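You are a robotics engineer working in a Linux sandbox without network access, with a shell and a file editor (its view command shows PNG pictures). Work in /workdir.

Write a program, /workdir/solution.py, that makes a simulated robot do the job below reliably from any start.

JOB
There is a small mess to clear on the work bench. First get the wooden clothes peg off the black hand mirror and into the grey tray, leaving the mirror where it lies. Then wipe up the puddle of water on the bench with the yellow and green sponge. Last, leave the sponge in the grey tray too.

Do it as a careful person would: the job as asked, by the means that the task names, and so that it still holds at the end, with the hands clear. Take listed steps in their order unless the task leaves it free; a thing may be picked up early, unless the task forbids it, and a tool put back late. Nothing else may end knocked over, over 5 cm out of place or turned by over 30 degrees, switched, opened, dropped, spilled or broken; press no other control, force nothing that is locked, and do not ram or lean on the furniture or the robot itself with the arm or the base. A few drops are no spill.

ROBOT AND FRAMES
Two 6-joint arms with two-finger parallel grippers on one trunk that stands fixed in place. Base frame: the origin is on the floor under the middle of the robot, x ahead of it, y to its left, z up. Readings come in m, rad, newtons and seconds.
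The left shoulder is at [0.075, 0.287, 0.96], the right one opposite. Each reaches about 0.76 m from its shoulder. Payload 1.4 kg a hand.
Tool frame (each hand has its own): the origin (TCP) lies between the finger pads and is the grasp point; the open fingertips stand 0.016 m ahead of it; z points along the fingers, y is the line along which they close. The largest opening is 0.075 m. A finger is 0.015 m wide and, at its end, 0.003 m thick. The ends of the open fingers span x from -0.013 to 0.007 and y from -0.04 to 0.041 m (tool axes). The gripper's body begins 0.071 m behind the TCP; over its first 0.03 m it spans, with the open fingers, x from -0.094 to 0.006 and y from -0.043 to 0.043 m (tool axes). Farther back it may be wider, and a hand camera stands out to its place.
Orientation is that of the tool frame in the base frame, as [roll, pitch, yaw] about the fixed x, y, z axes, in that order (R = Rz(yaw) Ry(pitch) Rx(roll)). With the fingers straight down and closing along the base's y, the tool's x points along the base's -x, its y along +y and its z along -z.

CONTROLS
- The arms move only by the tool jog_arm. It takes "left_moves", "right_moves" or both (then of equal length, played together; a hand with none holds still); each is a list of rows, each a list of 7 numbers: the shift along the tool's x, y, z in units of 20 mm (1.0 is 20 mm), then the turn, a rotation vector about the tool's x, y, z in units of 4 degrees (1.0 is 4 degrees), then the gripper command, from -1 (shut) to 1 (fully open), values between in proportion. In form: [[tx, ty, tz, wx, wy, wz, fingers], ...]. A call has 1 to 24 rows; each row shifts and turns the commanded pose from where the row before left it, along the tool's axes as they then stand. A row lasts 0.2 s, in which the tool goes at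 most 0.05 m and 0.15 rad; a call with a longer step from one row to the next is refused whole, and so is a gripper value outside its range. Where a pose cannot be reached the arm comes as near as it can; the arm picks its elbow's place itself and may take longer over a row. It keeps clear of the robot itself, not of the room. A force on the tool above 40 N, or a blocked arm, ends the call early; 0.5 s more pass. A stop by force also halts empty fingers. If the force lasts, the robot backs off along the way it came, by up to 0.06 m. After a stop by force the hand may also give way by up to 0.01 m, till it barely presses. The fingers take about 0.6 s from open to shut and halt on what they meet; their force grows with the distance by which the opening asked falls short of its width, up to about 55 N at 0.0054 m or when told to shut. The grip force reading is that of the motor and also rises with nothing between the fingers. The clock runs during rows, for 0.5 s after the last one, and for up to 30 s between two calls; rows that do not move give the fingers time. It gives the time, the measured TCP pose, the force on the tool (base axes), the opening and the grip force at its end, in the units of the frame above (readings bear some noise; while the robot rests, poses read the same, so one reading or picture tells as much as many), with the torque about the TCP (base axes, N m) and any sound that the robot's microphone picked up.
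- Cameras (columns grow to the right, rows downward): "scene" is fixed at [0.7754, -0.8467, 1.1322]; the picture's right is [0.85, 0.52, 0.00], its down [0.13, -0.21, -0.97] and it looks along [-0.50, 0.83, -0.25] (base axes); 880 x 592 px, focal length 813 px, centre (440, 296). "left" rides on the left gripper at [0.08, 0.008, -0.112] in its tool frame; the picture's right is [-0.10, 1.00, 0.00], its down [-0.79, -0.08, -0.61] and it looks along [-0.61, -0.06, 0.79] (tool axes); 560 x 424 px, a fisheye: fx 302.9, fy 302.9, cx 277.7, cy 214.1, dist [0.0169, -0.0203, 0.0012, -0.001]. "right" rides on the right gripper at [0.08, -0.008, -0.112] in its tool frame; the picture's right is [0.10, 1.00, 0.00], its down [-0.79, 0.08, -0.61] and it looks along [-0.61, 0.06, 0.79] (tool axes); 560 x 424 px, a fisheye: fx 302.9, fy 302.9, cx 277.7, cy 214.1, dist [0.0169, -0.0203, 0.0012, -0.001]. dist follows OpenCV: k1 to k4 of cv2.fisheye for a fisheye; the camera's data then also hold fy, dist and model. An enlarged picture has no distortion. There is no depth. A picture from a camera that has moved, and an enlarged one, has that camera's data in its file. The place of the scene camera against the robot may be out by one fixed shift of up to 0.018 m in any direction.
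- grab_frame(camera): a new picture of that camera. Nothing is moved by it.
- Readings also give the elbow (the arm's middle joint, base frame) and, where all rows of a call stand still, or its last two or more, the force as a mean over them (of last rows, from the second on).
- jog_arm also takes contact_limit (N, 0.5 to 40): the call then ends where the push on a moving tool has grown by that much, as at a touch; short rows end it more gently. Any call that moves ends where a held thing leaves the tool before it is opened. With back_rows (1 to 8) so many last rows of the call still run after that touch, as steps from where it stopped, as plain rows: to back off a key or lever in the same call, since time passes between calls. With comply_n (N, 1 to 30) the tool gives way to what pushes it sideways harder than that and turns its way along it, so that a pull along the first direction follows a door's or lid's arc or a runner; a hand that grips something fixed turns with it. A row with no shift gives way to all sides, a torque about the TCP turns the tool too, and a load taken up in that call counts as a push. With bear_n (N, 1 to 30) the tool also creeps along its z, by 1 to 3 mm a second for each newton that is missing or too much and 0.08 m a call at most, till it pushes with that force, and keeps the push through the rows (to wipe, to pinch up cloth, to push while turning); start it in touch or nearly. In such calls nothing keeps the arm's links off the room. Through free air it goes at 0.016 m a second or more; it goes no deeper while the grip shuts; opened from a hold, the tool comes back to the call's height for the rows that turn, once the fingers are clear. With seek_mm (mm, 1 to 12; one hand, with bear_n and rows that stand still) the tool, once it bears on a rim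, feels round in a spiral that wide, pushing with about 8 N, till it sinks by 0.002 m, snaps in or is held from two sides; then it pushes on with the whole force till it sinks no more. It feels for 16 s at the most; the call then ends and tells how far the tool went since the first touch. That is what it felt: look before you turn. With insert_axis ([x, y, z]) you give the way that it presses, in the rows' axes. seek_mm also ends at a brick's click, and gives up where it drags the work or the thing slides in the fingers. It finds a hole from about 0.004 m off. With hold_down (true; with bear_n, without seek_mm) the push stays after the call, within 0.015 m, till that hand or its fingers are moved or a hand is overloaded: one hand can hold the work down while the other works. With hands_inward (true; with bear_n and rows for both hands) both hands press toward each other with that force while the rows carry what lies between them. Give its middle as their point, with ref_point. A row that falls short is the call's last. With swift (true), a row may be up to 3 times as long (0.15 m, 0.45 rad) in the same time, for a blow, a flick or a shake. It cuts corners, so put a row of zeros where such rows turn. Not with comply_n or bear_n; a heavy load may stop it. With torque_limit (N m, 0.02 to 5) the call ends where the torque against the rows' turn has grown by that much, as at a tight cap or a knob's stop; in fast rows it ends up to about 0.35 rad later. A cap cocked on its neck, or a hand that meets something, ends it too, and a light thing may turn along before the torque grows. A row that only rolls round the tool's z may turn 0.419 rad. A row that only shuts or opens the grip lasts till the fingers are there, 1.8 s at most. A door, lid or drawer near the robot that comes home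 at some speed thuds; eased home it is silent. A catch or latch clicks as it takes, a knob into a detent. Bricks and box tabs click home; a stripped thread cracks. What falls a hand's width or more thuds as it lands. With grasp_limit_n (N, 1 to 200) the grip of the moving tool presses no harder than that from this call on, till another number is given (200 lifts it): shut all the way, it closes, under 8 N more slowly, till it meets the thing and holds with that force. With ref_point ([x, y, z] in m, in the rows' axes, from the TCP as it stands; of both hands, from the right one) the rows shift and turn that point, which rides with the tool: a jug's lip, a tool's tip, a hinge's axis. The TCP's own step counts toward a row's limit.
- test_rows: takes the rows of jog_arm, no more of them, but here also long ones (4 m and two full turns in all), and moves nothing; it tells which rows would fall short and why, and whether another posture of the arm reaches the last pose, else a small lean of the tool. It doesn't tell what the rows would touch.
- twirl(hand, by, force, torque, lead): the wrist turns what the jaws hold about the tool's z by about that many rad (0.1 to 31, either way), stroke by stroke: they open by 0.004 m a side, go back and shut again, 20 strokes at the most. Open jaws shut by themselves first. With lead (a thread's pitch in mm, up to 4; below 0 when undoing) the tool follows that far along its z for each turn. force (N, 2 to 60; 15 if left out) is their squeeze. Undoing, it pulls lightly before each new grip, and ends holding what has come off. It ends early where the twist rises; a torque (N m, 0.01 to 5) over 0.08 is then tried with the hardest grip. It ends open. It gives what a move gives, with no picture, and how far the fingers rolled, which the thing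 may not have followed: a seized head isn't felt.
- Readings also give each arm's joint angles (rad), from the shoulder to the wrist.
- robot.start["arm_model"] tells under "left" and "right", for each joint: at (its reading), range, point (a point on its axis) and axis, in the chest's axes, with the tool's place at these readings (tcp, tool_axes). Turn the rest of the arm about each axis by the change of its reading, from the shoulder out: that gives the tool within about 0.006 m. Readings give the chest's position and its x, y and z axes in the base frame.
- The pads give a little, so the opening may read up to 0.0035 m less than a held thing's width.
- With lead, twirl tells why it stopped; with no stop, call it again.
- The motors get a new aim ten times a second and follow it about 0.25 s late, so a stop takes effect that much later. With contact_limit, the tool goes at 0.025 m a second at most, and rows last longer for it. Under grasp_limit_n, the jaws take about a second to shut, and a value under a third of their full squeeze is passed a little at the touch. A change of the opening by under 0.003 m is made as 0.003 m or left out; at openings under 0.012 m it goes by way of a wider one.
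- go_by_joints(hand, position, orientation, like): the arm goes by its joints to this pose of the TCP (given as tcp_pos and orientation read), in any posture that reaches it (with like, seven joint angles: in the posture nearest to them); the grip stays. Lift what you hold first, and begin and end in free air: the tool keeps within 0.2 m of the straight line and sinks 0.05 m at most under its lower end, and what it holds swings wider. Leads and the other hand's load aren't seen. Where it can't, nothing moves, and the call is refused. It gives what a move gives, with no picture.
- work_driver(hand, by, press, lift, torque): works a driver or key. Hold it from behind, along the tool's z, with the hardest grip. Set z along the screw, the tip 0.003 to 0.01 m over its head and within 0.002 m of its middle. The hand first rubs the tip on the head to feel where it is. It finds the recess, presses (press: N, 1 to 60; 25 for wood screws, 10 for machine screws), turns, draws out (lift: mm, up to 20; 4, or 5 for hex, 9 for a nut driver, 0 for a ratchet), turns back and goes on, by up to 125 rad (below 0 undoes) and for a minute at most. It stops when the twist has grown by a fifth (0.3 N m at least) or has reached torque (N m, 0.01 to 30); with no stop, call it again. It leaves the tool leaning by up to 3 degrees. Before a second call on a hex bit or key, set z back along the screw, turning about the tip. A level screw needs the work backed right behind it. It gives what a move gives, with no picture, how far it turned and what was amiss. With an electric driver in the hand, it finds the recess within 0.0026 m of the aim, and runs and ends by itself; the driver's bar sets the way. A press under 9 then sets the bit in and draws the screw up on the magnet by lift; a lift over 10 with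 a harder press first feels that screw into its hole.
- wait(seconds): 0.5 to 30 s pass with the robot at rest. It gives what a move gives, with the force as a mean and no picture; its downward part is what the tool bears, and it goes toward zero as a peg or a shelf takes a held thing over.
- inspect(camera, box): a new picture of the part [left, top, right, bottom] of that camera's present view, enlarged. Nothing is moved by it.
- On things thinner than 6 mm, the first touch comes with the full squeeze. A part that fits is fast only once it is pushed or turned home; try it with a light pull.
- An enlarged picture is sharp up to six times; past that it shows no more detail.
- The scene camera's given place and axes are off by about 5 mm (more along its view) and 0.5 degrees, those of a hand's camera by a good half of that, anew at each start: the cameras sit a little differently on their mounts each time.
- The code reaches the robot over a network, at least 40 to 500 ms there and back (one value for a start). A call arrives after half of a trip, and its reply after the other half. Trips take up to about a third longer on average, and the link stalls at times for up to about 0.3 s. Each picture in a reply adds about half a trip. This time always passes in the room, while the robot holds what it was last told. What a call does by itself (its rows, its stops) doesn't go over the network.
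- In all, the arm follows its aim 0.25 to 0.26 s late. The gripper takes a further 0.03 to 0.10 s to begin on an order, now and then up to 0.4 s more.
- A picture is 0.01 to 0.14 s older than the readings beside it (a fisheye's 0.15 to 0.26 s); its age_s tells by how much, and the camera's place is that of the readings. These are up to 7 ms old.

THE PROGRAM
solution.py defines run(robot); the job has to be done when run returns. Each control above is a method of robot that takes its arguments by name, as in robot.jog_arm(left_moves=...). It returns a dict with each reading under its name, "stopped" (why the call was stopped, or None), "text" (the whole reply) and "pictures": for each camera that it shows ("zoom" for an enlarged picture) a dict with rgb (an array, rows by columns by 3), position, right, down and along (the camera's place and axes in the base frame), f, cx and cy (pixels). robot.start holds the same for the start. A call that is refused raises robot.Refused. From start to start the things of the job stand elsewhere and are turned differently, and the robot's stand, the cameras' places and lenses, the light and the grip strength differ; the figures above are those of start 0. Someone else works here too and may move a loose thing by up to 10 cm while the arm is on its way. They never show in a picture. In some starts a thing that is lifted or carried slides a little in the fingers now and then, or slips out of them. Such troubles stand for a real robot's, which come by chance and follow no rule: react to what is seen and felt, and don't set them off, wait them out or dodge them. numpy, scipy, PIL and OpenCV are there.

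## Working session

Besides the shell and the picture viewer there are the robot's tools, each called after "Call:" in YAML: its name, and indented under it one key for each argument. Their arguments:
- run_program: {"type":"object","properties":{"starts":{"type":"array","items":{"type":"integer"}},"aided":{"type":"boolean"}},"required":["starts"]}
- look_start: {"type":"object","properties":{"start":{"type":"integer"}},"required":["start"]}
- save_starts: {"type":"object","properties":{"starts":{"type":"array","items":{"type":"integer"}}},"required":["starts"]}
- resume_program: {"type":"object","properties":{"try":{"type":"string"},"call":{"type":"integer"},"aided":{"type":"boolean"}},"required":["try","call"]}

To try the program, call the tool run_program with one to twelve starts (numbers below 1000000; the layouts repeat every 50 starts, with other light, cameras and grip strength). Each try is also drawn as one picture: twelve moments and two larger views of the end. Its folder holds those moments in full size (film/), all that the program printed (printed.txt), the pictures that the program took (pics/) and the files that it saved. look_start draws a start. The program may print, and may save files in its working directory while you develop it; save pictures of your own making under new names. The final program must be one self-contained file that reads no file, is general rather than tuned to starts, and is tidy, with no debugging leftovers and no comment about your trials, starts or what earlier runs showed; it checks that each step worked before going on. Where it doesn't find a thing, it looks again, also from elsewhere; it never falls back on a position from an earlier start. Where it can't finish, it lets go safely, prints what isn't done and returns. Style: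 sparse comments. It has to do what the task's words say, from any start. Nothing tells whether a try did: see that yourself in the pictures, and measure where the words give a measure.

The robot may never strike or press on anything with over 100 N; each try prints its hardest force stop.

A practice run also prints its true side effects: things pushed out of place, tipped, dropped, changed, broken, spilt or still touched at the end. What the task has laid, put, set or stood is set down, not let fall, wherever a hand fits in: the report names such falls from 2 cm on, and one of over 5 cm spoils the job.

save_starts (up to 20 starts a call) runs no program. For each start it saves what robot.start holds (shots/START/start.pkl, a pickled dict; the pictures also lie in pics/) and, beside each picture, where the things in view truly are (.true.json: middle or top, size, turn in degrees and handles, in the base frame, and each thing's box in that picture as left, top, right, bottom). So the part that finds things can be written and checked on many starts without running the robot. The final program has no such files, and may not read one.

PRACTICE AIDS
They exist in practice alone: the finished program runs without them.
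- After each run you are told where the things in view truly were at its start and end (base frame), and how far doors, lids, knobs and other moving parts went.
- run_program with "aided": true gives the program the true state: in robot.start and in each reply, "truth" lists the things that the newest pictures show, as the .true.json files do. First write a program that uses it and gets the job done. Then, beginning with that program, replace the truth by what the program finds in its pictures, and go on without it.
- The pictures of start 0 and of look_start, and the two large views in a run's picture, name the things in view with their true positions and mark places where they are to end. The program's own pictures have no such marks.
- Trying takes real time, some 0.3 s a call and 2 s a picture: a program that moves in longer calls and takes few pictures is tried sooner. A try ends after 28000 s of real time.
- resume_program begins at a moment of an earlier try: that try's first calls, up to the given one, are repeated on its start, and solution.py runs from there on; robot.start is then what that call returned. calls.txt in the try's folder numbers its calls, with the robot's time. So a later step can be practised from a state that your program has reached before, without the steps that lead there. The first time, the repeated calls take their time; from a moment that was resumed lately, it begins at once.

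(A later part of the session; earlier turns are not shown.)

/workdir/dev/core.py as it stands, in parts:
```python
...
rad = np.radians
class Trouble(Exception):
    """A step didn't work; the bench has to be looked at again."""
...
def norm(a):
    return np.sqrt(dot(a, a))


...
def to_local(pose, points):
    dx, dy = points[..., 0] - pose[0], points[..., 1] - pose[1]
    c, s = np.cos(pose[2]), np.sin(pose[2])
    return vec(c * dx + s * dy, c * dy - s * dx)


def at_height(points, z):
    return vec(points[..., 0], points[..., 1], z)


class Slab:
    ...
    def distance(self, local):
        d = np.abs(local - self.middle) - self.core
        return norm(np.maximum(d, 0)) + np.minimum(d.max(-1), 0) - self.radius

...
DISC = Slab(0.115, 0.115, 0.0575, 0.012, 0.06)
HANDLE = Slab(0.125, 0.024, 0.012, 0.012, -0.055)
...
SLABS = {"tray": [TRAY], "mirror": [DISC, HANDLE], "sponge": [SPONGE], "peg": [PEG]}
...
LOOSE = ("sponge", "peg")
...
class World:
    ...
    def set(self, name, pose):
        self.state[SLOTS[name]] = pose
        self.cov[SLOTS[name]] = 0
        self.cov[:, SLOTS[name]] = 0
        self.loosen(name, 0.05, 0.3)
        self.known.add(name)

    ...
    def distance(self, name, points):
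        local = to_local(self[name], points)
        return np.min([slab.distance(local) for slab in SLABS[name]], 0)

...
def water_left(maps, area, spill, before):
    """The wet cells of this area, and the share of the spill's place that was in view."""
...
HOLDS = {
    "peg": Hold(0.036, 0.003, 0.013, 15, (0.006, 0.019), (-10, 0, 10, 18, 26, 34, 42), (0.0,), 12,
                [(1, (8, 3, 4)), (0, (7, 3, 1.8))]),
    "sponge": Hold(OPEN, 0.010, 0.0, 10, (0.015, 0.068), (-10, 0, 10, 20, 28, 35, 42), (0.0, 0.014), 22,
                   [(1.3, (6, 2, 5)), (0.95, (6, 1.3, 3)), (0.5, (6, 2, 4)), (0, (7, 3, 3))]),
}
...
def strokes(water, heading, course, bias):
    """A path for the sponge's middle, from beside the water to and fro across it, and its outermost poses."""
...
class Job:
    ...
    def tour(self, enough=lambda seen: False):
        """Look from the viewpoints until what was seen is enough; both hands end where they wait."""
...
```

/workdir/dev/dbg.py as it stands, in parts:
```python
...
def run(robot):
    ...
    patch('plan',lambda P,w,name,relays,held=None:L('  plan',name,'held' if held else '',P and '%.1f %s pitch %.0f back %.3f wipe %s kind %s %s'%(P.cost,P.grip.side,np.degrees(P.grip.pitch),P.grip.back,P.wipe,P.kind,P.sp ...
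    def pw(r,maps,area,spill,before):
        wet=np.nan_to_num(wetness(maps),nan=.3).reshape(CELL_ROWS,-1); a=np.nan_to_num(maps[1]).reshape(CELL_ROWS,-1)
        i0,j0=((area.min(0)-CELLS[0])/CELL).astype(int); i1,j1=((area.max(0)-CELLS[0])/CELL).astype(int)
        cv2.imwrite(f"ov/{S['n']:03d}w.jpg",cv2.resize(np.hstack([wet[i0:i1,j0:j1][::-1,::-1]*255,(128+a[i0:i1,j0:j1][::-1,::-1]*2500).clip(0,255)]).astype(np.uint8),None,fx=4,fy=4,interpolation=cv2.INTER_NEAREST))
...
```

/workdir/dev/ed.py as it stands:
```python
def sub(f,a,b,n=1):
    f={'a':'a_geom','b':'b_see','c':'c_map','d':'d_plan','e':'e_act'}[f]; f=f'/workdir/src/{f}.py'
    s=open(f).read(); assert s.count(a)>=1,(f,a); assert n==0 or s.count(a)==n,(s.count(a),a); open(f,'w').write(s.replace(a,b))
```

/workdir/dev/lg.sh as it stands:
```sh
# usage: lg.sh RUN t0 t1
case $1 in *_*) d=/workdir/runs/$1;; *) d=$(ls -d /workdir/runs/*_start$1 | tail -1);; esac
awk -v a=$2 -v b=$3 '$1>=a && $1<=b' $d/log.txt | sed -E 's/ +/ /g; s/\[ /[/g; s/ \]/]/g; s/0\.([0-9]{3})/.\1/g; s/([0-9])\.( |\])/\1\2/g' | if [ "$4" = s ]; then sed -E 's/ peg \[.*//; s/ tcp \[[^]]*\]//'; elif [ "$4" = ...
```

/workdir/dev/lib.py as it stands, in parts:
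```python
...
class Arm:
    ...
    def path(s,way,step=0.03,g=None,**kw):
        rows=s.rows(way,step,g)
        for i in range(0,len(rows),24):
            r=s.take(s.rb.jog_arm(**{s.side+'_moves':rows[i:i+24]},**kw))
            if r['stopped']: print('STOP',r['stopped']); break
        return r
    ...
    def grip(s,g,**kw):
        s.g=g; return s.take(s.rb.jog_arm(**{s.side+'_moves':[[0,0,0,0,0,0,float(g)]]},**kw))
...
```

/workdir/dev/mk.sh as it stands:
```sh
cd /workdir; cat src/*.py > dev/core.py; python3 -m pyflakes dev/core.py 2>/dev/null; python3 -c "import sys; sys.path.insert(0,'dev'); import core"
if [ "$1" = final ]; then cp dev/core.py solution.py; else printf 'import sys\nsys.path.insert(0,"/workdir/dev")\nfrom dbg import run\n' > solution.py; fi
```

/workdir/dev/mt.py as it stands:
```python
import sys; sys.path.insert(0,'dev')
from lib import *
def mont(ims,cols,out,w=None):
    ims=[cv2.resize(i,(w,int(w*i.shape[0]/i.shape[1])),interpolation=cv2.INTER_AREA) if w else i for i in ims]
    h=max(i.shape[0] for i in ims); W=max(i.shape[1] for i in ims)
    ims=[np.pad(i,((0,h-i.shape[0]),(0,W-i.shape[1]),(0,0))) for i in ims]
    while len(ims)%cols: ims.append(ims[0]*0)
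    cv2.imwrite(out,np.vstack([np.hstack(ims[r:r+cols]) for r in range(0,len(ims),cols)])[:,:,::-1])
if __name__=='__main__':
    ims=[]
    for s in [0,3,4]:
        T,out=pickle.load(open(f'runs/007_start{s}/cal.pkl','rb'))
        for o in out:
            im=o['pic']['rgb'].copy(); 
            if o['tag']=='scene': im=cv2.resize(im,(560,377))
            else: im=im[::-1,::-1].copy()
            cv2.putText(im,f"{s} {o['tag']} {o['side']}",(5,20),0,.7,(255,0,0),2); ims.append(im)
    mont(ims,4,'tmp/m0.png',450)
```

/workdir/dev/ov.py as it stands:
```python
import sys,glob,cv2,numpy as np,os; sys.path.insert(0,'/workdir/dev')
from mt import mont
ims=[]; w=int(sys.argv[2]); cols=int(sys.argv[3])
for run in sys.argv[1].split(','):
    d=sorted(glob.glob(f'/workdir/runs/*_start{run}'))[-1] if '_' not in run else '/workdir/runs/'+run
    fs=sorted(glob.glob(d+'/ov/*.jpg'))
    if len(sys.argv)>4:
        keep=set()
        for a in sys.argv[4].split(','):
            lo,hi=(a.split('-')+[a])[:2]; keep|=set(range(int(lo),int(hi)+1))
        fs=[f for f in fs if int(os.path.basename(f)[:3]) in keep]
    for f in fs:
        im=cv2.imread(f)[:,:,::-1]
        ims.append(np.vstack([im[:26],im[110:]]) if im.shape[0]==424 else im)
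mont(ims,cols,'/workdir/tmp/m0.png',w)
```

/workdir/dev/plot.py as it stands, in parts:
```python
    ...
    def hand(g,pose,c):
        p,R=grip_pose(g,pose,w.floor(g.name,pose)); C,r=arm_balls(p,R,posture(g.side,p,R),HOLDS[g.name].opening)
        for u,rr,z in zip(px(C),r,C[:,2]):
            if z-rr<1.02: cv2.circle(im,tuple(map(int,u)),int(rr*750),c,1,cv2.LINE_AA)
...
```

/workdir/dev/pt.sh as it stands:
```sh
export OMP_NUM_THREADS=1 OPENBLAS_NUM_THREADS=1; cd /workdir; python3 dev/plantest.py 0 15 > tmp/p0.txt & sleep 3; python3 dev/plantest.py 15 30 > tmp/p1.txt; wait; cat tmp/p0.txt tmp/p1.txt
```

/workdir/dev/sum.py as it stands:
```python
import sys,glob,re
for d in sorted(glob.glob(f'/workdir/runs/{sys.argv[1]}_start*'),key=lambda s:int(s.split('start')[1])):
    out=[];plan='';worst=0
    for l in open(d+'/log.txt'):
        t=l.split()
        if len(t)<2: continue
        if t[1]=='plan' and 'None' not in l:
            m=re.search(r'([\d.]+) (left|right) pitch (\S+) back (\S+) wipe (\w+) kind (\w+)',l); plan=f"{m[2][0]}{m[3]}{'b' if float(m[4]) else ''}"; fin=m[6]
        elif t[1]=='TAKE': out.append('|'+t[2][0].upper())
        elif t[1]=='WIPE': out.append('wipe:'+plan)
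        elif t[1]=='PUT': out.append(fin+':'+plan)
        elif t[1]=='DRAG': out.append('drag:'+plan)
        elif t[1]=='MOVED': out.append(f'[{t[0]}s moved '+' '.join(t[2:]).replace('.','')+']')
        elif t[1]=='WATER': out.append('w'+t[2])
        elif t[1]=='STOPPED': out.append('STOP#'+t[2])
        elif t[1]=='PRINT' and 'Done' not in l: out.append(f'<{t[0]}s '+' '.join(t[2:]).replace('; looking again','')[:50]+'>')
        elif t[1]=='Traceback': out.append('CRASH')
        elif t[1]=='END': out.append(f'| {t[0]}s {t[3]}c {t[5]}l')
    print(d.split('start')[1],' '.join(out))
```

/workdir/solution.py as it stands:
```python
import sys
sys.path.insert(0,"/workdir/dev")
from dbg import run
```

View /workdir/tmp/m0.png

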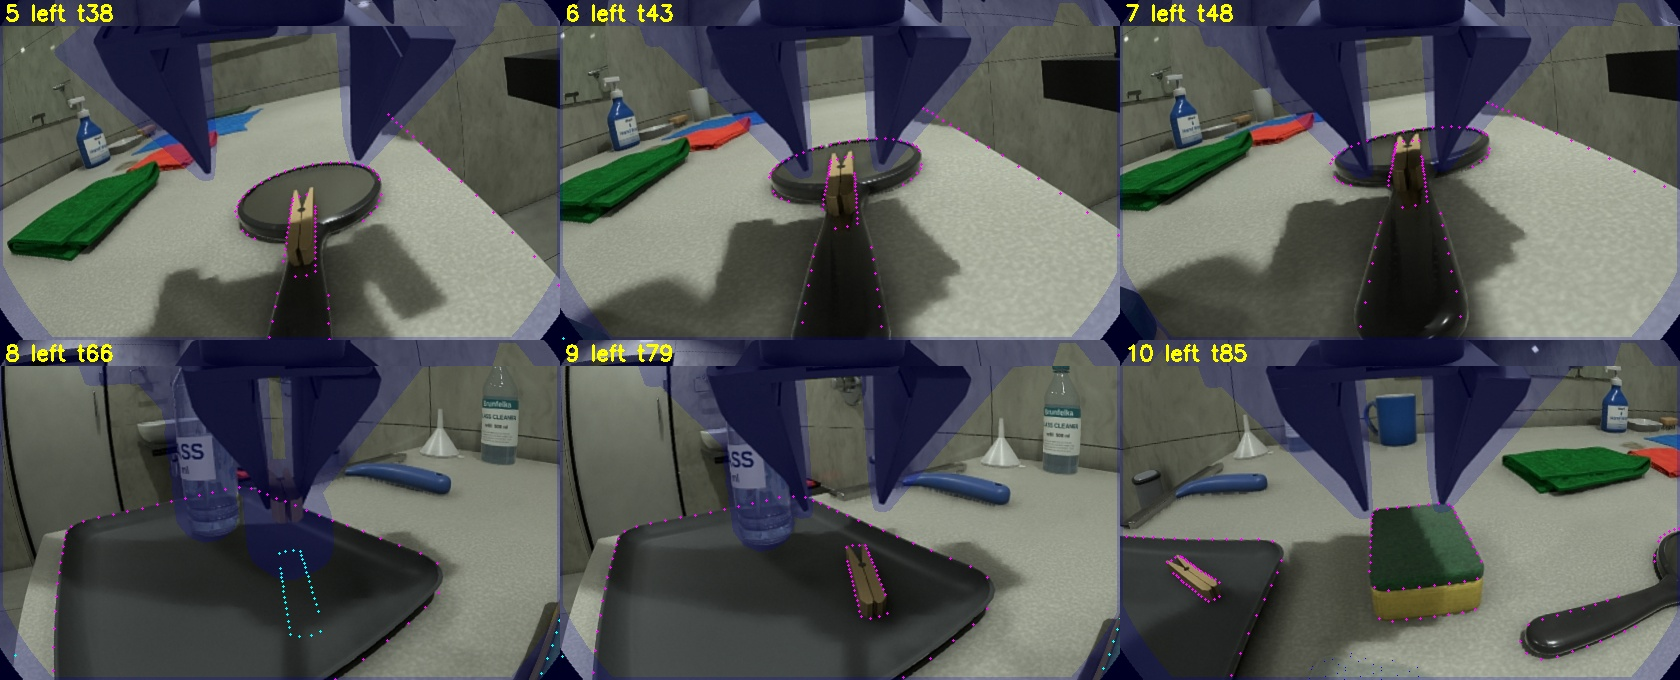

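```bash
cd /workdir; cat dev/ed.py; python3 - <<'E'
import sys; sys.path.insert(0,'dev')
from ed import sub
sub('b','''            mirrored = DISC.distance(to_local(self["mirror"], points)) < 0
            z[mirrored & (facing > 0.02)] = np.nan
''','''            local = to_local(self["mirror"], points)
            end = np.abs(edges.normals[:, 0]) > 0.3
            mirrored = (DISC.distance(local) < 0) | end & (HANDLE.distance(local) < 0)
            z[mirrored & (facing > 0.02)] = np.nan
''')
sub('b','''        spots = spots[(np.array(shade) > 0.5).sum(0) >= (4 if name == "tray" else 1)]
''','''        ray, slab = view.camera[0] - at_height(spots, z), SLABS[name][0]
        size = slab.length * slab.width * view.f ** 2 * ray[:, 2] / norm(ray) ** 3
        spots = spots[(size > 90) & ((np.array(shade) > 0.5).sum(0) >= (4 if name == "tray" else 1))]
''')
sub('b','''name not in in_view | set(LOOSE):''','''name not in in_view | self.lost:''')
sub('b','''        self.known = set()
''','''        self.known, self.lost = set(), set()
''')
sub('b','''        view.fits = fits
''','''        self.lost = (self.lost | in_view) - set(fits)
        view.fits = fits
''')
sub('b','''        self.sponge_spot = None
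''','''        self.sponge_spot = None
        self.wipes = 0
''')
sub('e','''                hand.grip = None
                raise Trouble(f"the {name} slipped''','''                hand.grip = None
                self.world.lost.add(name)
                raise Trouble(f"the {name} slipped''')
sub('e','''            self.tour(lambda seen: seen >= set(SLABS))
''','''            self.world.lost.update(LOOSE)
            self.tour(lambda seen: seen >= set(SLABS))
''')
sub('d','''gaps pitches backs easy_pitch descent")''','''gaps pitches backs easy_pitch easy_roll descent")''')
sub('d','''(0.0,), 12,''','''(0.0,), 12, 5,''')
sub('d','''(0.0, 0.014), 22,''','''(0.0, 0.014), 22, 3,''')
sub('d','''(roll * SLABS[grip.name][0].height / 0.0017) ** 2''','''(roll / rad(HOLDS[grip.name].easy_roll)) ** 2''')
sub('d','''def strokes(water, heading, course, bias):''','''def strokes(water, margin, heading, course, bias):''')
sub('d','''    spread = np.maximum(extent + 0.015 - half, (0.028, 0.005))
    middle = local.min(0) + extent + bias * (spread + half - extent - (0.015, 0.006))
''','''    spread = np.maximum(extent + margin + 0.003 - half, (0.028, 0.005))
    middle = local.min(0) + extent + bias * (spread + half - extent - margin - (0.003, 0))
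''')
sub('d','''    paths, keys = zip(*(strokes(world.water, heading, course, np.array(bias)) for heading, course, *bias in kinds))
''','''    margin = 0.022 if world.wipes else 0.012
    paths, keys = zip(*(strokes(world.water, margin, *kind[:2], kind[2:]) for kind in kinds))
''')
sub('e','''        world.water = world.water[:0]

    def lower''','''        world.water, world.wipes = world.water[:0], world.wipes + 1

    def lower''')
sub('c','''def water_left(maps, area, spill, before):''','''def water_left(maps, area, spill, before, drop):''')
sub('c','''(wet > 0.6), 0.25e-4)''','''(wet > 0.6), drop)''')
sub('e','''        world.water, share = water_left(maps, area, self.spill, world.water)
''','''        drop = 0.25e-4 if world.wipes < 2 else 0.8e-4
        world.water, share = water_left(maps, area, self.spill, world.water, drop)
''')
E
sed -i 's/def pw(r,maps,area,spill,before):/def pw(r,maps,area,*a):/' dev/dbg.py; bash dev/mk.sh; time bash dev/pt.sh
```

```text
def sub(f,a,b,n=1):
    f={'a':'a_geom','b':'b_see','c':'c_map','d':'d_plan','e':'e_act'}[f]; f=f'/workdir/src/{f}.py'
    s=open(f).read(); assert s.count(a)>=1,(f,a); assert n==0 or s.count(a)==n,(s.count(a),a); open(f,'w').write(s.replace(a,b))
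0 peg  r10/0[1,20] l26/0[0,15] h26f2       sponge  l35/0b[2,16] w1 h26f5 5s
1 peg  r10/0[1,16] l26/0[0,11]             sponge  l35/0b[0,4] w0 5s
2 peg  l42/0[1,14] h5f3                    sponge  drag:r8/-15[13] l28/0[2,10] w0 4s
3 peg  r10/0[1,10] l10/0[0,5]              sponge  drag:l5/-15[10] l28/0[0,8] w0 6s
4 peg  l34/4[2,7]                          sponge  r42/0[0,7] w2 2s
5 peg  r10/0[1,11] l10/0[0,6]              sponge  drag:r8/0[15] drag:l8/15[12] l28/0[0,8] w0 7s
6 peg  l34/4[3,16]                         sponge  drag:l5/30[8] l35/0b[0,6] w0 h5f2 6s
7 peg  l34/4[2,15]                         sponge  drag:r7/15[13] l35/0b[1,11] w6 h4f-1 h5f3 5s
8 peg  r10/0[1,17] l10/0[0,12] h24f5       sponge  l28/0[2,17] w3 h24f5 5s
9 peg  l34/0[0,6]                          sponge  l35/0b[0,6] w2 3s
10 peg  l34/4[2,15]                         sponge  l35/0b[0,4] w0 4s
11 peg  l34/4[2,16]                         sponge  drag:r5/-45[19] l35/0b[0,17] w4 h16f-1 6s
12 peg  r10/0[1,10] l34/0[0,6]              sponge  l35/0b[0,6] w2 3s
13 peg  r10/0[1,20] l-10/0[1,15] h24f5      sponge  drag:r6/0[19] l35/0b[0,16] w4 h13f2 6s
14 peg  r10/0[1,20] l10/0[0,14] h24f1       sponge  drag:r6/45[18] l35/0[0,16] w4 h26f6 6s
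15 peg  r34/0[0,8] h5f2                     sponge  l35/0b[1,5] w0 3s
16 peg  l34/4[2,16]                         sponge  r42/0[0,23] w0 l35/0b[0,12] 6s
17 peg  r10/0[1,21] l18/0[0,16]             sponge  drag:r5/-15[23] l35/0b[0,20] w8 h13f1 7s
18 peg  r10/0[1,11] l18/0[0,7]              sponge  drag:r2/15[15] r42/0b[0,13] w0 6s
19 peg  r10/0[1,11] l34/0[0,6]              sponge  drag:l5/30[7] l35/0[0,4] w1 5s
20 peg  r42/0[0,16]                         sponge  drag:r8/45[18] drag:l8/30[11] l20/0[0,8] w0 6s
21 peg  r10/0[1,15] l18/0[0,11]             sponge  drag:r7/45[12] l42/0[0,10] w1 7s
22 peg  r42/0[0,12]                         sponge  drag:l2/-15[13] l28/0[0,10] w2 3s
23 peg  r10/0[1,17] l26/0[0,12]             sponge  drag:r8/-45[8] l42/0[0,5] w0 7s
24 peg  l34/4[3,16] h5f2                    sponge  drag:l4/-30[15] l35/0b[0,12] w4 h4f1 h5f2 5s
25 peg  r42/0[0,13]                         sponge  drag:r5/-45[19] r28/0[0,17] w0 l20/0[0,8] 7s
26 peg  r10/0[1,17] l10/0[0,12] h24f5       sponge  r28/0[0,18] w0 l28/0b[0,12] 8s
27 peg  r42/0[0,13] h5f3                    sponge  drag:l3/0[11] l28/0[1,8] w0 4s
28 peg  r42/0[0,12]                         sponge  drag:l8/30[10] l0/0[0,7] w0 5s
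29 peg  r10/0[1,17] l-10/0[1,11] h24f5      sponge  drag:r5/30[23] l35/0b[0,19] w5 h13f2 6s
real	1m28.111s
user	2m33.254s
sys	0m2.602s
```

Call:
run_program:
  starts: [14,15,16,17,18,19,20,21,22,23,24,25]

```text
start 14: the program ran to its end; ended at 248 s after 157 calls; force stops 0; side effects: none; picture: runs/014_start14/film.png
truly, at the start (base frame, m): clothes peg middle [0.496, -0.15, 0.817], turned -90.0 degrees; tray middle [0.485, 0.279, 0.808], turned 116.0 degrees; sponge middle [0.625, -0.05, 0.816]; hand mirror middle [0.5, -0.15, 0.806], turned -90.0 degrees; labelled spray trigger middle [0.46, 0.198, 0.978], turned to -0.0 degrees (shut 0.0, open 22.0); labelled spray head middle [0.476, 0.209, 0.91], turned 33.0 degrees; labelled spray bottle middle [0.481, 0.212, 0.886], turned 33.0 degrees; beige jaw middle [0.504, -0.146, 0.817], turned to -0.0 degrees (shut 0.0, open 16.0)
truly, at the end (base frame, m): clothes peg middle [0.409, 0.308, 0.809], turned -64.0 degrees; tray middle [0.485, 0.279, 0.808], turned 116.0 degrees; sponge middle [0.479, 0.342, 0.82]; hand mirror middle [0.5, -0.15, 0.806], turned -90.0 degrees; labelled spray trigger middle [0.46, 0.198, 0.978], turned to -0.0 degrees (shut 0.0, open 22.0); labelled spray head middle [0.476, 0.209, 0.91], turned 33.0 degrees; beige jaw middle [0.414, 0.314, 0.809], turned to -0.0 degrees (shut 0.0, open 16.0); labelled spray bottle middle [0.481, 0.212, 0.886], turned 33.0 degrees
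truly, parts that move: labelled spray trigger turns from 0 (shut) to 22 (open) degrees: -0 at the start, -0 to -0 on the way, -0 at the end; beige jaw turns from 0 (shut) to 16 (open) degrees: -0 at the start, -0 to -0 on the way, -0 at the end; top left drawer slides from 0 (shut) to 400 (open) mm: 0 at the start, 0 to 0 on the way, 0 at the end; left cupboard door turns from 0 (shut) to 95 (open) degrees: 0 at the start, 0 to 0 on the way, 0 at the end; middle left drawer slides from 0 (shut) to 400 (open) mm: 0 at the start, 0 to 0 on the way, 0 at the end
Done: peg and sponge are in the tray, and the bench is dry.

start 15: the program ran to its end; ended at 210 s after 130 calls; force stops 0; side effects: none; picture: runs/014_start15/film.png
truly, at the start (base frame, m): clothes peg middle [0.446, -0.15, 0.817], turned -90.0 degrees; tray middle [0.415, 0.273, 0.808], turned -91.0 degrees; sponge middle [0.54, 0.05, 0.816]; hand mirror middle [0.45, -0.15, 0.806], turned -90.0 degrees; labelled spray head middle [0.455, 0.332, 0.91], turned -173.0 degrees; labelled spray trigger middle [0.473, 0.334, 0.978], turned to -0.0 degrees (shut 0.0, open 22.0); labelled spray bottle middle [0.449, 0.331, 0.886], turned -173.0 degrees; beige jaw middle [0.454, -0.146, 0.817], turned to -0.0 degrees (shut 0.0, open 16.0); top left drawer middle [0.54, 0.185, 0.667], slid to 0.0 (shut 0.0, open 0.4)
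truly, at the end (base frame, m): clothes peg middle [0.469, 0.211, 0.809], turned 75.0 degrees; tray middle [0.415, 0.273, 0.808], turned -90.0 degrees; sponge middle [0.391, 0.225, 0.82]; hand mirror middle [0.45, -0.15, 0.806], turned -90.0 degrees; labelled spray head middle [0.455, 0.332, 0.91], turned -173.0 degrees; labelled spray trigger middle [0.474, 0.334, 0.978], turned to -0.0 degrees (shut 0.0, open 22.0); labelled spray bottle middle [0.449, 0.331, 0.886], turned -173.0 degrees; beige jaw middle [0.462, 0.21, 0.809], turned to -0.0 degrees (shut 0.0, open 16.0)
truly, parts that move: labelled spray trigger turns from 0 (shut) to 22 (open) degrees: -0 at the start, -0 to -0 on the way, -0 at the end; beige jaw turns from 0 (shut) to 16 (open) degrees: -0 at the start, -0 to -0 on the way, -0 at the end; top left drawer slides from 0 (shut) to 400 (open) mm: 0 at the start, 0 to 0 on the way, 0 at the end; left cupboard door turns from 0 (shut) to 95 (open) degrees: 0 at the start, 0 to 0 on the way, 0 at the end; middle left drawer slides from 0 (shut) to 400 (open) mm: 0 at the start, 0 to 0 on the way, 0 at the end
Done: peg and sponge are in the tray, and the bench is dry.

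start 16: the program ran to its end; ended at 252 s after 164 calls; force stops 0; side effects: none; picture: runs/014_start16/film.png
truly, at the start (base frame, m): clothes peg middle [0.446, -0.15, 0.817], turned -90.0 degrees; tray middle [0.425, 0.252, 0.808], turned 88.0 degrees; sponge middle [0.593, -0.018, 0.816]; hand mirror middle [0.45, -0.15, 0.806], turned -90.0 degrees; labelled spray trigger middle [0.365, 0.193, 0.978], turned to -0.0 degrees (shut 0.0, open 22.0); labelled spray head middle [0.384, 0.195, 0.91], turned 5.0 degrees; labelled spray bottle middle [0.39, 0.195, 0.886], turned 5.0 degrees; beige jaw middle [0.454, -0.146, 0.817], turned to -0.0 degrees (shut 0.0, open 16.0); top left drawer middle [0.54, 0.185, 0.667], slid to 0.0 (shut 0.0, open 0.4)
truly, at the end (base frame, m): clothes peg middle [0.472, 0.306, 0.809], turned -92.0 degrees; tray middle [0.425, 0.252, 0.808], turned 88.0 degrees; sponge middle [0.404, 0.304, 0.82]; hand mirror middle [0.45, -0.15, 0.806], turned -90.0 degrees; labelled spray trigger middle [0.365, 0.193, 0.978], turned to -0.0 degrees (shut 0.0, open 22.0); labelled spray head middle [0.384, 0.195, 0.91], turned 5.0 degrees; labelled spray bottle middle [0.39, 0.195, 0.886], turned 5.0 degrees; beige jaw middle [0.48, 0.31, 0.809], turned to -0.0 degrees (shut 0.0, open 16.0)
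truly, parts that move: labelled spray trigger turns from 0 (shut) to 22 (open) degrees: -0 at the start, -0 to -0 on the way, -0 at the end; beige jaw turns from 0 (shut) to 16 (open) degrees: -0 at the start, -0 to -0 on the way, -0 at the end; top left drawer slides from 0 (shut) to 400 (open) mm: 0 at the start, 0 to 0 on the way, 0 at the end; left cupboard door turns from 0 (shut) to 95 (open) degrees: 0 at the start, 0 to 0 on the way, 0 at the end; middle left drawer slides from 0 (shut) to 400 (open) mm: 0 at the start, 0 to 0 on the way, 0 at the end
Done: peg and sponge are in the tray, and the bench is dry.

start 17: the program ran to its end; ended at 307 s after 181 calls; force stops 0; side effects: none; picture: runs/014_start17/film.png
truly, at the start (base frame, m): clothes peg middle [0.496, -0.15, 0.817], turned -90.0 degrees; tray middle [0.503, 0.256, 0.808], turned 94.0 degrees; sponge middle [0.637, -0.025, 0.816]; hand mirror middle [0.5, -0.15, 0.806], turned -90.0 degrees; labelled spray trigger middle [0.45, 0.19, 0.978], turned to -0.0 degrees (shut 0.0, open 22.0); labelled spray head middle [0.469, 0.194, 0.91], turned 12.0 degrees; labelled spray bottle middle [0.475, 0.195, 0.886], turned 12.0 degrees; beige jaw middle [0.504, -0.146, 0.817], turned to -0.0 degrees (shut 0.0, open 16.0)
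truly, at the end (base frame, m): clothes peg middle [0.548, 0.323, 0.809], turned -55.0 degrees; tray middle [0.503, 0.256, 0.808], turned 94.0 degrees; sponge middle [0.472, 0.304, 0.82]; hand mirror middle [0.5, -0.15, 0.806], turned -90.0 degrees; labelled spray trigger middle [0.45, 0.19, 0.978], turned to -0.0 degrees (shut 0.0, open 22.0); labelled spray head middle [0.469, 0.194, 0.91], turned 11.0 degrees; labelled spray bottle middle [0.475, 0.195, 0.886], turned 11.0 degrees; beige jaw middle [0.552, 0.33, 0.809], turned to -0.0 degrees (shut 0.0, open 16.0)
truly, parts that move: labelled spray trigger turns from 0 (shut) to 22 (open) degrees: -0 at the start, -0 to -0 on the way, -0 at the end; beige jaw turns from 0 (shut) to 16 (open) degrees: -0 at the start, -0 to -0 on the way, -0 at the end; top left drawer slides from 0 (shut) to 400 (open) mm: 0 at the start, 0 to 0 on the way, 0 at the end; left cupboard door turns from 0 (shut) to 95 (open) degrees: 0 at the start, 0 to 0 on the way, 0 at the end; middle left drawer slides from 0 (shut) to 400 (open) mm: 0 at the start, 0 to 0 on the way, 0 at the end
Done: peg and sponge are in the tray, and the bench is dry.

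start 18: the program ran to its end; ended at 228 s after 156 calls; force stops 0; side effects: none; picture: runs/014_start18/film.png
truly, at the start (base frame, m): clothes peg middle [0.446, -0.2, 0.817], turned -90.0 degrees; tray middle [0.44, 0.196, 0.808], turned 0.0 degrees; sponge middle [0.579, -0.118, 0.816]; hand mirror middle [0.45, -0.2, 0.806], turned -90.0 degrees; labelled spray head middle [0.381, 0.235, 0.91], turned -83.0 degrees; labelled spray trigger middle [0.378, 0.253, 0.978], turned to -0.0 degrees (shut 0.0, open 22.0); labelled spray bottle middle [0.381, 0.229, 0.886], turned -83.0 degrees; beige jaw middle [0.454, -0.196, 0.817], turned to -0.0 degrees (shut 0.0, open 16.0); top left drawer middle [0.54, 0.135, 0.667], slid to 0.0 (shut 0.0, open 0.4)
truly, at the end (base frame, m): clothes peg middle [0.514, 0.157, 0.809], turned -90.0 degrees; tray middle [0.44, 0.196, 0.808], turned 0.0 degrees; sponge middle [0.453, 0.156, 0.82]; hand mirror middle [0.45, -0.2, 0.806], turned -90.0 degrees; labelled spray trigger middle [0.378, 0.253, 0.978], turned to -0.0 degrees (shut 0.0, open 22.0); labelled spray head middle [0.381, 0.235, 0.91], turned -83.0 degrees; labelled spray bottle middle [0.381, 0.229, 0.886], turned -83.0 degrees; beige jaw middle [0.521, 0.16, 0.809], turned to -0.0 degrees (shut 0.0, open 16.0)
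truly, parts that move: labelled spray trigger turns from 0 (shut) to 22 (open) degrees: -0 at the start, -0 to -0 on the way, -0 at the end; beige jaw turns from 0 (shut) to 16 (open) degrees: -0 at the start, -0 to -0 on the way, -0 at the end; top left drawer slides from 0 (shut) to 400 (open) mm: 0 at the start, 0 to 0 on the way, 0 at the end; left cupboard door turns from 0 (shut) to 95 (open) degrees: 0 at the start, 0 to 0 on the way, 0 at the end; middle left drawer slides from 0 (shut) to 400 (open) mm: 0 at the start, 0 to 0 on the way, 0 at the end
Done: peg and sponge are in the tray, and the bench is dry.

start 19: the program ran to its end; ended at 226 s after 155 calls; force stops 0; side effects: none; picture: runs/014_start19/film.png
truly, at the start (base frame, m): clothes peg middle [0.496, -0.15, 0.817], turned -90.0 degrees; tray middle [0.475, 0.247, 0.808], turned -88.0 degrees; sponge middle [0.636, 0.025, 0.816]; hand mirror middle [0.5, -0.15, 0.806], turned -90.0 degrees; labelled spray head middle [0.512, 0.307, 0.91], turned -171.0 degrees; labelled spray trigger middle [0.531, 0.31, 0.978], turned to -0.0 degrees (shut 0.0, open 22.0); labelled spray bottle middle [0.506, 0.306, 0.886], turned -171.0 degrees; beige jaw middle [0.504, -0.146, 0.817], turned to -0.0 degrees (shut 0.0, open 16.0)
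truly, at the end (base frame, m): clothes peg middle [0.541, 0.179, 0.809], turned 46.0 degrees; tray middle [0.475, 0.247, 0.808], turned -88.0 degrees; sponge middle [0.448, 0.209, 0.82]; hand mirror middle [0.5, -0.15, 0.806], turned -90.0 degrees; labelled spray head middle [0.512, 0.307, 0.91], turned -171.0 degrees; labelled spray trigger middle [0.531, 0.31, 0.978], turned to -0.0 degrees (shut 0.0, open 22.0); labelled spray bottle middle [0.506, 0.306, 0.886], turned -171.0 degrees; beige jaw middle [0.533, 0.182, 0.809], turned to -0.0 degrees (shut 0.0, open 16.0)
truly, parts that move: labelled spray trigger turns from 0 (shut) to 22 (open) degrees: -0 at the start, -0 to -0 on the way, -0 at the end; beige jaw turns from 0 (shut) to 16 (open) degrees: -0 at the start, -0 to -0 on the way, -0 at the end; top left drawer slides from 0 (shut) to 400 (open) mm: 0 at the start, 0 to 0 on the way, 0 at the end; left cupboard door turns from 0 (shut) to 95 (open) degrees: 0 at the start, 0 to 0 on the way, 0 at the end; middle left drawer slides from 0 (shut) to 400 (open) mm: 0 at the start, 0 to 0 on the way, 0 at the end
Done: peg and sponge are in the tray, and the bench is dry.

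start 20: the program ran to its end; ended at 244 s after 139 calls; force stops 0; side effects: none; picture: runs/014_start20/film.png
truly, at the start (base frame, m): clothes peg middle [0.496, -0.15, 0.817], turned -90.0 degrees; tray middle [0.494, 0.306, 0.808], turned 14.0 degrees; sponge middle [0.635, -0.007, 0.816]; hand mirror middle [0.5, -0.15, 0.806], turned -90.0 degrees; labelled spray head middle [0.427, 0.329, 0.91], turned -69.0 degrees; labelled spray trigger middle [0.42, 0.347, 0.978], turned to -0.0 degrees (shut 0.0, open 22.0); labelled spray bottle middle [0.429, 0.324, 0.886], turned -69.0 degrees; beige jaw middle [0.504, -0.146, 0.817], turned to -0.0 degrees (shut 0.0, open 16.0); top left drawer middle [0.59, 0.185, 0.667], slid to 0.0 (shut 0.0, open 0.4)
truly, at the end (base frame, m): clothes peg middle [0.432, 0.233, 0.809], turned -107.0 degrees; tray middle [0.494, 0.306, 0.808], turned 14.0 degrees; sponge middle [0.568, 0.274, 0.82]; hand mirror middle [0.5, -0.15, 0.806], turned -90.0 degrees; labelled spray trigger middle [0.42, 0.347, 0.978], turned to -0.0 degrees (shut 0.0, open 22.0); labelled spray head middle [0.427, 0.329, 0.91], turned -69.0 degrees; labelled spray bottle middle [0.429, 0.324, 0.886], turned -69.0 degrees; beige jaw middle [0.44, 0.234, 0.809], turned to -0.0 degrees (shut 0.0, open 16.0)
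truly, parts that move: labelled spray trigger turns from 0 (shut) to 22 (open) degrees: -0 at the start, -0 to -0 on the way, -0 at the end; beige jaw turns from 0 (shut) to 16 (open) degrees: -0 at the start, -0 to -0 on the way, -0 at the end; top left drawer slides from 0 (shut) to 400 (open) mm: 0 at the start, 0 to 0 on the way, 0 at the end; left cupboard door turns from 0 (shut) to 95 (open) degrees: 0 at the start, 0 to 0 on the way, 0 at the end; middle left drawer slides from 0 (shut) to 400 (open) mm: 0 at the start, 0 to 0 on the way, 0 at the end
Done: peg and sponge are in the tray, and the bench is dry.

start 21: the program ran to its end; ended at 257 s after 159 calls; force stops 0; side effects: none; picture: runs/014_start21/film.png
truly, at the start (base frame, m): clothes peg middle [0.446, -0.2, 0.817], turned -90.0 degrees; tray middle [0.445, 0.222, 0.808], turned 161.0 degrees; sponge middle [0.59, -0.125, 0.816]; hand mirror middle [0.45, -0.2, 0.806], turned -90.0 degrees; labelled spray trigger middle [0.484, 0.147, 0.978], turned to -0.0 degrees (shut 0.0, open 22.0); labelled spray head middle [0.488, 0.165, 0.91], turned 78.0 degrees; labelled spray bottle middle [0.489, 0.171, 0.886], turned 78.0 degrees; beige jaw middle [0.454, -0.196, 0.817], turned to -0.0 degrees (shut 0.0, open 16.0); top left drawer middle [0.54, 0.135, 0.667], slid to 0.0 (shut 0.0, open 0.4)
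truly, at the end (base frame, m): clothes peg middle [0.402, 0.288, 0.809], turned -49.0 degrees; tray middle [0.445, 0.222, 0.808], turned 161.0 degrees; sponge middle [0.387, 0.187, 0.82]; hand mirror middle [0.45, -0.2, 0.806], turned -90.0 degrees; beige jaw middle [0.405, 0.296, 0.809], turned to -0.0 degrees (shut 0.0, open 16.0); labelled spray head middle [0.488, 0.165, 0.91], turned 78.0 degrees; labelled spray trigger middle [0.484, 0.147, 0.978], turned to -0.0 degrees (shut 0.0, open 22.0); labelled spray bottle middle [0.489, 0.171, 0.886], turned 78.0 degrees
truly, parts that move: labelled spray trigger turns from 0 (shut) to 22 (open) degrees: -0 at the start, -0 to -0 on the way, -0 at the end; beige jaw turns from 0 (shut) to 16 (open) degrees: -0 at the start, -0 to -0 on the way, -0 at the end; top left drawer slides from 0 (shut) to 400 (open) mm: 0 at the start, 0 to 0 on the way, 0 at the end; left cupboard door turns from 0 (shut) to 95 (open) degrees: 0 at the start, 0 to 0 on the way, 0 at the end; middle left drawer slides from 0 (shut) to 400 (open) mm: 0 at the start, 0 to 0 on the way, 0 at the end
Done: peg and sponge are in the tray, and the bench is dry.

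start 22: the program ran to its end; ended at 515 s after 305 calls; force stops 0; side effects: none; picture: runs/014_start22/film.png
truly, at the start (base frame, m): clothes peg middle [0.496, -0.1, 0.817], turned -90.0 degrees; tray middle [0.511, 0.268, 0.808], turned -2.0 degrees; sponge middle [0.61, 0.111, 0.816]; hand mirror middle [0.5, -0.1, 0.806], turned -90.0 degrees; labelled spray head middle [0.454, 0.309, 0.91], turned -85.0 degrees; labelled spray trigger middle [0.452, 0.328, 0.978], turned to -0.0 degrees (shut 0.0, open 22.0); labelled spray bottle middle [0.454, 0.303, 0.886], turned -85.0 degrees; beige jaw middle [0.504, -0.096, 0.817], turned to -0.0 degrees (shut 0.0, open 16.0)
truly, at the end (base frame, m): clothes peg middle [0.582, 0.299, 0.807], turned 57.0 degrees; tray middle [0.511, 0.268, 0.808], turned -2.0 degrees; sponge middle [0.578, 0.216, 0.82]; hand mirror middle [0.5, -0.101, 0.806], turned -92.0 degrees; labelled spray trigger middle [0.452, 0.328, 0.978], turned to -0.0 degrees (shut 0.0, open 22.0); labelled spray head middle [0.454, 0.309, 0.91], turned -85.0 degrees; labelled spray bottle middle [0.454, 0.303, 0.886], turned -85.0 degrees; beige jaw middle [0.58, 0.296, 0.815], turned to -0.0 degrees (shut 0.0, open 16.0)
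truly, parts that move: labelled spray trigger turns from 0 (shut) to 22 (open) degrees: -0 at the start, -0 to -0 on the way, -0 at the end; beige jaw turns from 0 (shut) to 16 (open) degrees: -0 at the start, -0 to -0 on the way, -0 at the end; top left drawer slides from 0 (shut) to 400 (open) mm: 0 at the start, 0 to 0 on the way, 0 at the end; left cupboard door turns from 0 (shut) to 95 (open) degrees: 0 at the start, 0 to 0 on the way, 0 at the end; middle left drawer slides from 0 (shut) to 400 (open) mm: 0 at the start, 0 to 0 on the way, 0 at the end
the peg slipped out of the fingers; looking again
the peg isn't where it was; looking again
the peg isn't where it was; looking again
the peg isn't where it was; looking again
the peg isn't where it was; looking again
the peg isn't where it was; looking again
the peg isn't where it was; looking again
the peg isn't where it was; looking again
the peg isn't where it was; looking again
the peg isn't where it was; looking again
the peg isn't where it was; looking again
the peg isn't where it was; looking again
Done: peg and sponge are in the tray, and the bench is dry.

start 23: the program ran to its end; ended at 250 s after 163 calls; force stops 0; side effects: none; picture: runs/014_start23/film.png
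truly, at the start (base frame, m): clothes peg middle [0.496, -0.2, 0.817], turned -90.0 degrees; tray middle [0.5, 0.241, 0.808], turned -180.0 degrees; sponge middle [0.63, -0.056, 0.816]; hand mirror middle [0.5, -0.2, 0.806], turned -90.0 degrees; labelled spray trigger middle [0.562, 0.183, 0.978], turned to -0.0 degrees (shut 0.0, open 22.0); labelled spray head middle [0.559, 0.202, 0.91], turned 97.0 degrees; labelled spray bottle middle [0.559, 0.208, 0.886], turned 97.0 degrees; beige jaw middle [0.504, -0.196, 0.817], turned to -0.0 degrees (shut 0.0, open 16.0)
truly, at the end (base frame, m): clothes peg middle [0.452, 0.291, 0.809], turned -16.0 degrees; tray middle [0.5, 0.241, 0.808], turned -180.0 degrees; sponge middle [0.464, 0.213, 0.82]; hand mirror middle [0.5, -0.2, 0.806], turned -90.0 degrees; beige jaw middle [0.451, 0.299, 0.809], turned to -0.0 degrees (shut 0.0, open 16.0); labelled spray head middle [0.559, 0.202, 0.91], turned 97.0 degrees; labelled spray trigger middle [0.562, 0.183, 0.978], turned to -0.0 degrees (shut 0.0, open 22.0); labelled spray bottle middle [0.559, 0.208, 0.886], turned 97.0 degrees
truly, parts that move: labelled spray trigger turns from 0 (shut) to 22 (open) degrees: -0 at the start, -0 to -0 on the way, -0 at the end; beige jaw turns from 0 (shut) to 16 (open) degrees: -0 at the start, -0 to -0 on the way, -0 at the end; top left drawer slides from 0 (shut) to 400 (open) mm: 0 at the start, 0 to 0 on the way, 0 at the end; left cupboard door turns from 0 (shut) to 95 (open) degrees: 0 at the start, 0 to 0 on the way, 0 at the end; middle left drawer slides from 0 (shut) to 400 (open) mm: 0 at the start, 0 to 0 on the way, 0 at the end
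Done: peg and sponge are in the tray, and the bench is dry.

start 24: the program ran to its end; ended at 332 s after 202 calls; force stops 0; side effects: none; picture: runs/014_start24/film.png
truly, at the start (base frame, m): clothes peg middle [0.496, -0.1, 0.817], turned -90.0 degrees; tray middle [0.487, 0.286, 0.808], turned 169.0 degrees; sponge middle [0.628, 0.016, 0.816]; hand mirror middle [0.5, -0.1, 0.806], turned -90.0 degrees; labelled spray trigger middle [0.536, 0.217, 0.978], turned to -0.0 degrees (shut 0.0, open 22.0); labelled spray head middle [0.537, 0.236, 0.91], turned 86.0 degrees; labelled spray bottle middle [0.538, 0.242, 0.886], turned 86.0 degrees; beige jaw middle [0.504, -0.096, 0.817], turned to -0.0 degrees (shut 0.0, open 16.0)
truly, at the end (base frame, m): clothes peg middle [0.444, 0.343, 0.809], turned -41.0 degrees; tray middle [0.487, 0.286, 0.808], turned 169.0 degrees; sponge middle [0.435, 0.247, 0.82]; hand mirror middle [0.501, -0.1, 0.806], turned -91.0 degrees; labelled spray head middle [0.538, 0.236, 0.91], turned 86.0 degrees; labelled spray trigger middle [0.536, 0.217, 0.978], turned to -0.0 degrees (shut 0.0, open 22.0); beige jaw middle [0.446, 0.351, 0.809], turned to -0.0 degrees (shut 0.0, open 16.0); labelled spray bottle middle [0.538, 0.242, 0.886], turned 86.0 degrees
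truly, parts that move: labelled spray trigger turns from 0 (shut) to 22 (open) degrees: -0 at the start, -0 to -0 on the way, -0 at the end; beige jaw turns from 0 (shut) to 16 (open) degrees: -0 at the start, -0 to -0 on the way, -0 at the end; top left drawer slides from 0 (shut) to 400 (open) mm: 0 at the start, 0 to 0 on the way, 0 at the end; left cupboard door turns from 0 (shut) to 95 (open) degrees: 0 at the start, 0 to 0 on the way, 0 at the end; middle left drawer slides from 0 (shut) to 400 (open) mm: 0 at the start, 0 to 0 on the way, 0 at the end
the peg slipped out of the fingers; looking again
Done: peg and sponge are in the tray, and the bench is dry.

start 25: the program ran to its end; ended at 316 s after 184 calls; force stops 0; side effects: none; picture: runs/014_start25/film.png
truly, at the start (base frame, m): clothes peg middle [0.496, -0.25, 0.817], turned -90.0 degrees; tray middle [0.489, 0.19, 0.808], turned 14.0 degrees; sponge middle [0.613, -0.144, 0.816]; hand mirror middle [0.5, -0.25, 0.806], turned -90.0 degrees; labelled spray head middle [0.422, 0.213, 0.91], turned -69.0 degrees; labelled spray bottle middle [0.424, 0.208, 0.886], turned -69.0 degrees; beige jaw middle [0.504, -0.246, 0.817], turned to -0.0 degrees (shut 0.0, open 16.0)
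truly, at the end (base frame, m): clothes peg middle [0.426, 0.116, 0.809], turned -109.0 degrees; tray middle [0.489, 0.19, 0.808], turned 14.0 degrees; sponge middle [0.561, 0.157, 0.82]; hand mirror middle [0.5, -0.25, 0.806], turned -90.0 degrees; labelled spray trigger middle [0.415, 0.231, 0.978], turned to -0.0 degrees (shut 0.0, open 22.0); labelled spray head middle [0.422, 0.213, 0.91], turned -69.0 degrees; labelled spray bottle middle [0.424, 0.208, 0.886], turned -69.0 degrees; beige jaw middle [0.434, 0.117, 0.809], turned to -0.0 degrees (shut 0.0, open 16.0)
truly, parts that move: beige jaw turns from 0 (shut) to 16 (open) degrees: -0 at the start, -0 to -0 on the way, -0 at the end; labelled spray trigger turns from 0 (shut) to 22 (open) degrees: -0 at the start, -0 to -0 on the way, -0 at the end; top left drawer slides from 0 (shut) to 400 (open) mm: 0 at the start, 0 to 0 on the way, 0 at the end; left cupboard door turns from 0 (shut) to 95 (open) degrees: 0 at the start, 0 to 0 on the way, 0 at the end; middle left drawer slides from 0 (shut) to 400 (open) mm: 0 at the start, 0 to 0 on the way, 0 at the end
Done: peg and sponge are in the tray, and the bench is dry.
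```

```bash
cd /workdir; python3 dev/sum.py 014
```

```text
14 |P bench:r10 |P tray:l26 |S drag:r45 |S wipe:l35b tray:l35b [222s moved peg [ 16 -24 1]] w0 w0 | 248s 157c 31l
15 |P tray:l42 |S drag:l33 |S wipe:l28b tray:l28b w0 w0 | 210s 130c 25l
16 |P tray:l34 |S drag:r45 |S wipe:r28 bench:r28 |S tray:l28b w0 w0 | 252s 164c 31l
17 |P bench:r10 |P tray:l-10 |S drag:r45 |S wipe:l42b tray:l42b w39 wipe:l42b tray:l42b w0 w0 | 306s 181c 32l
18 |P bench:r10 |P tray:l10 |S drag:r33 |S wipe:r42b tray:r42b w0 w0 | 228s 156c 30l
19 |P bench:r10 |P tray:l-10 |S drag:l45 |S wipe:l35b tray:l35b w0 w0 | 226s 155c 30l
20 |P tray:r42 [79s moved peg [ 2 25 -2]] |S drag:r45 |S drag:l45 [131s moved tray [ 2 25 0]] |S wipe:l28 tray:l28 w0 w0 | 243s 139c 28l
21 |P bench:r10 |P tray:l18 |S drag:r33 |S wipe:l42 tray:l42 w0 w0 | 256s 159c 29l
22 |P tray:l42 STOP#42 <59s the peg slipped out of the fingers> [74s moved peg [-11 -24 -0]] |P <86s the peg isn't where it was> |P <113s the peg isn't where it was> |P <156s the peg isn't where it was> |P <183s the peg isn't where it was> |P <209s the peg isn't where it was> |P <237s the peg isn't where it was> |P <263s the peg isn't where it was> |P <290s the peg isn't where it was> |P <316s the peg isn't where it was> |P <342s the peg isn't where it was> |P <368s the peg isn't where it was> |P tray:l18 |S wipe:l28 tray:l28 w0 w0 | 515s 305c 64l
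23 |P bench:r10 |P tray:l26 |S drag:r45 |S wipe:l42b tray:l42b w0 w0 | 250s 163c 30l
24 |P tray:l34 STOP#35 <62s the peg slipped out of the fingers> [77s moved peg [ -7 -50 13]] |P tray:l26 |S drag:l45 |S wipe:l35b tray:l35b w0 w46 |S wipe:l35b tray:l35b w0 w0 | 332s 202c 42l
25 |P tray:r42 [80s moved peg [ 4 23 -4]] |S drag:r33 |S wipe:r28 [144s moved peg [ -4 -28 3]] bench:r28 |S tray:l28 w7 wipe:l28 tray:l28 w0 w0 | 316s 184c 35l
```

```bash
cd /workdir; bash dev/lg.sh 22 28 115 p | cut -c1-330; python3 dev/ov.py 22 560 3 5-13
```

```text
 36 move l 31 [0.5 -.082 .875] err [2.4 1.1 -0.7] 0.4 gap .0750 0.1N D .483 # 20
 36 look 5 l f0.8 m0.9 p0.9 fix [8 2 -9] [4 1.7 -0.4] peg [.506 -.103 1.568]
 40 move l 1 [.504 -.085 .844] err [-2.6 1.7 -1.5] 0.4 gap .0361 0.0N D .478 # 24
 40 look 6 l f0.8 m0.9 p0.8 fix [7 1 -9] [4.1 1.4 -0.7] peg [.506 -.104 1.567]
 42 move l 1 [.506 -.087 .843] err [-0.6 0.8 -2.7] 0.3 gap .0361 0.1N D .481 # 27
 42 look 7 l f0.8 m0.9 p0.8 fix [7 1 -9] [4.1 1.3 -0.8] peg [.506 -.105 1.567]
 45 move l 1 [.508 -.097 .832] err [1.8 -0.6 1] 0.3 gap .0361 0.2N D .484 # 30
 45 look 8 l f0.8 m0.8 p0.9 fix [9 1 -10] [4.1 1.3 -0.9] peg [.506 -.108 1.557]
 48 move l 1 [.506 -0.1 .829] err [-0 -0.7 -1.9] 0.3 gap .0361 0.1N D .482 # 34
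 50 move l 1 [.507 -.098 .832] err [1.3 1.2 1] 0.1 gap .0361 0.1N D .483 # 36
 50 look 9 l f0.8 m0.8 p0.9 fix [8 1 -11] [4.1 1.3 -0.9] peg [.507 -.108 1.565]
 56 move l 1 [.498 -0.09 .862] err [-0.9 1 -5.2] 0.8 gap .0128 12.7N D .481 # 41
 56 plan peg held 5.4 left pitch 42 back .000 wipe False kind tray [.438 .216 1.019]
 56 PUT left [.438 .216 1.019] # 41
 59 STOPPED 42 stopped in row 8 (left hand): the held thing left the tool; the commanded pose is now the measured one clock: 59.1 left_tcp_pos: [.4786, -.0358, .8715] left_orientation: [-2.978, .571, 2.145] left_contact_force: [-1.0, 1.0, -0.6] left_ft_torque: [-0.01, 0.0, -0.03] left_finger_gap: 0.0 left_finger_force: 21.0 left
 59 PRINT the peg slipped out of the fingers; looking again
 59 RECOVER # 42
 63 move l 1 [.477 -.028 .887] err [0.3 -0.7 -3.4] 0.5 gap .0748 0.0N D .465 # 45
 63 PARK left # 45
 70 move l 29 [.321 .381 1.06] err [3.5 0.4 0.6] 0.5 gap .0748 0.0N D .394 # 47
 70 PARK right # 47
 74 move l 12 [.335 .102 1.059] err [-2.5 1.1 -0.4] 0.3 gap .0748 0.0N D .430 # 49
 74 MOVED peg [-11 -24 -0]
 74 look 10 l f0.8 t0.9 m0.9 s0.9 p0.9 fix [1 5 -6] [2.8 1.5 -0.1] peg [.475 -.059 -1.095]
 78 move l 12 [.312 .386 1.065] err [0.9 0.5 0.9] 0.3 gap .0748 0.1N D .392 # 52
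 78 look 11 l f0.8 t0.9 m0.9 s1.2 p0.9 fix [4 -6 -7] [-1.2 3.6 -0.7] peg [.476 -.061 -1.105]
 78 TAKE peg # 53
 78 plan peg 18.8 left pitch 42 back .000 wipe False kind tray [.438 .217 1.018]
 78 PARK right # 53
 86 move l 28 [.455 -.038 .864] err [-1.9 -0.4 -0.2] 0.3 gap .0748 0.1N D .373 # 55
 86 look 12 l f0.9 m0.9 s0.8 fix [9 8 -12] [3.2 2.6 0.2] peg [.476 -.061 -1.106]
 86 PRINT the peg isn't where it was; looking again
 86 RECOVER # 56
 89 move l 1 [.451 -.016 .886] err [0.2 0.1 -3.3] 0.5 gap .0748 0.1N D .373 # 58
 89 PARK left # 58
 96 move l 27 [.321 0.39 1.059] err [1.6 1.5 0.8] 0.4 gap .0748 0.0N D .392 # 60
 96 PARK right # 60
 100 move l 12 [.338 .108 1.057] err [-0.9 -0.7 -1.7] 0.3 gap .0748 0.1N D .431 # 62
 100 look 13 l f0.9 t0.9 m0.9 s0.9 p0.9 fix [1 6 -6] [2.8 1.6 -0.1] peg [.475 -.059 -1.099]
 105 move l 12 [0.31 .385 1.065] err [-0.8 -0.7 0.9] 0.4 gap .0748 0.0N D .391 # 65
 105 look 14 l f0.8 t0.9 m0.9 s1.2 p0.9 fix [4 -5 -7] [-1.3 3.6 -0.7] peg [.476 -.061 -1.106]
 105 TAKE peg # 66
 105 plan peg 18.8 left pitch 42 back .000 wipe False kind tray [.438 .217 1.016]
 105 PARK right # 66
 113 move l 28 [.456 -.037 .866] err [-0.2 0.8 1.9] 0.3 gap .0748 0.1N D .376 # 69
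 113 look 15 l f0.8 m0.9 s0.8 fix [8 8 -12] [3.3 2.3 0.2] peg [.476 -.061 -1.107]
 113 PRINT the peg isn't where it was; looking again
 113 RECOVER # 70
```

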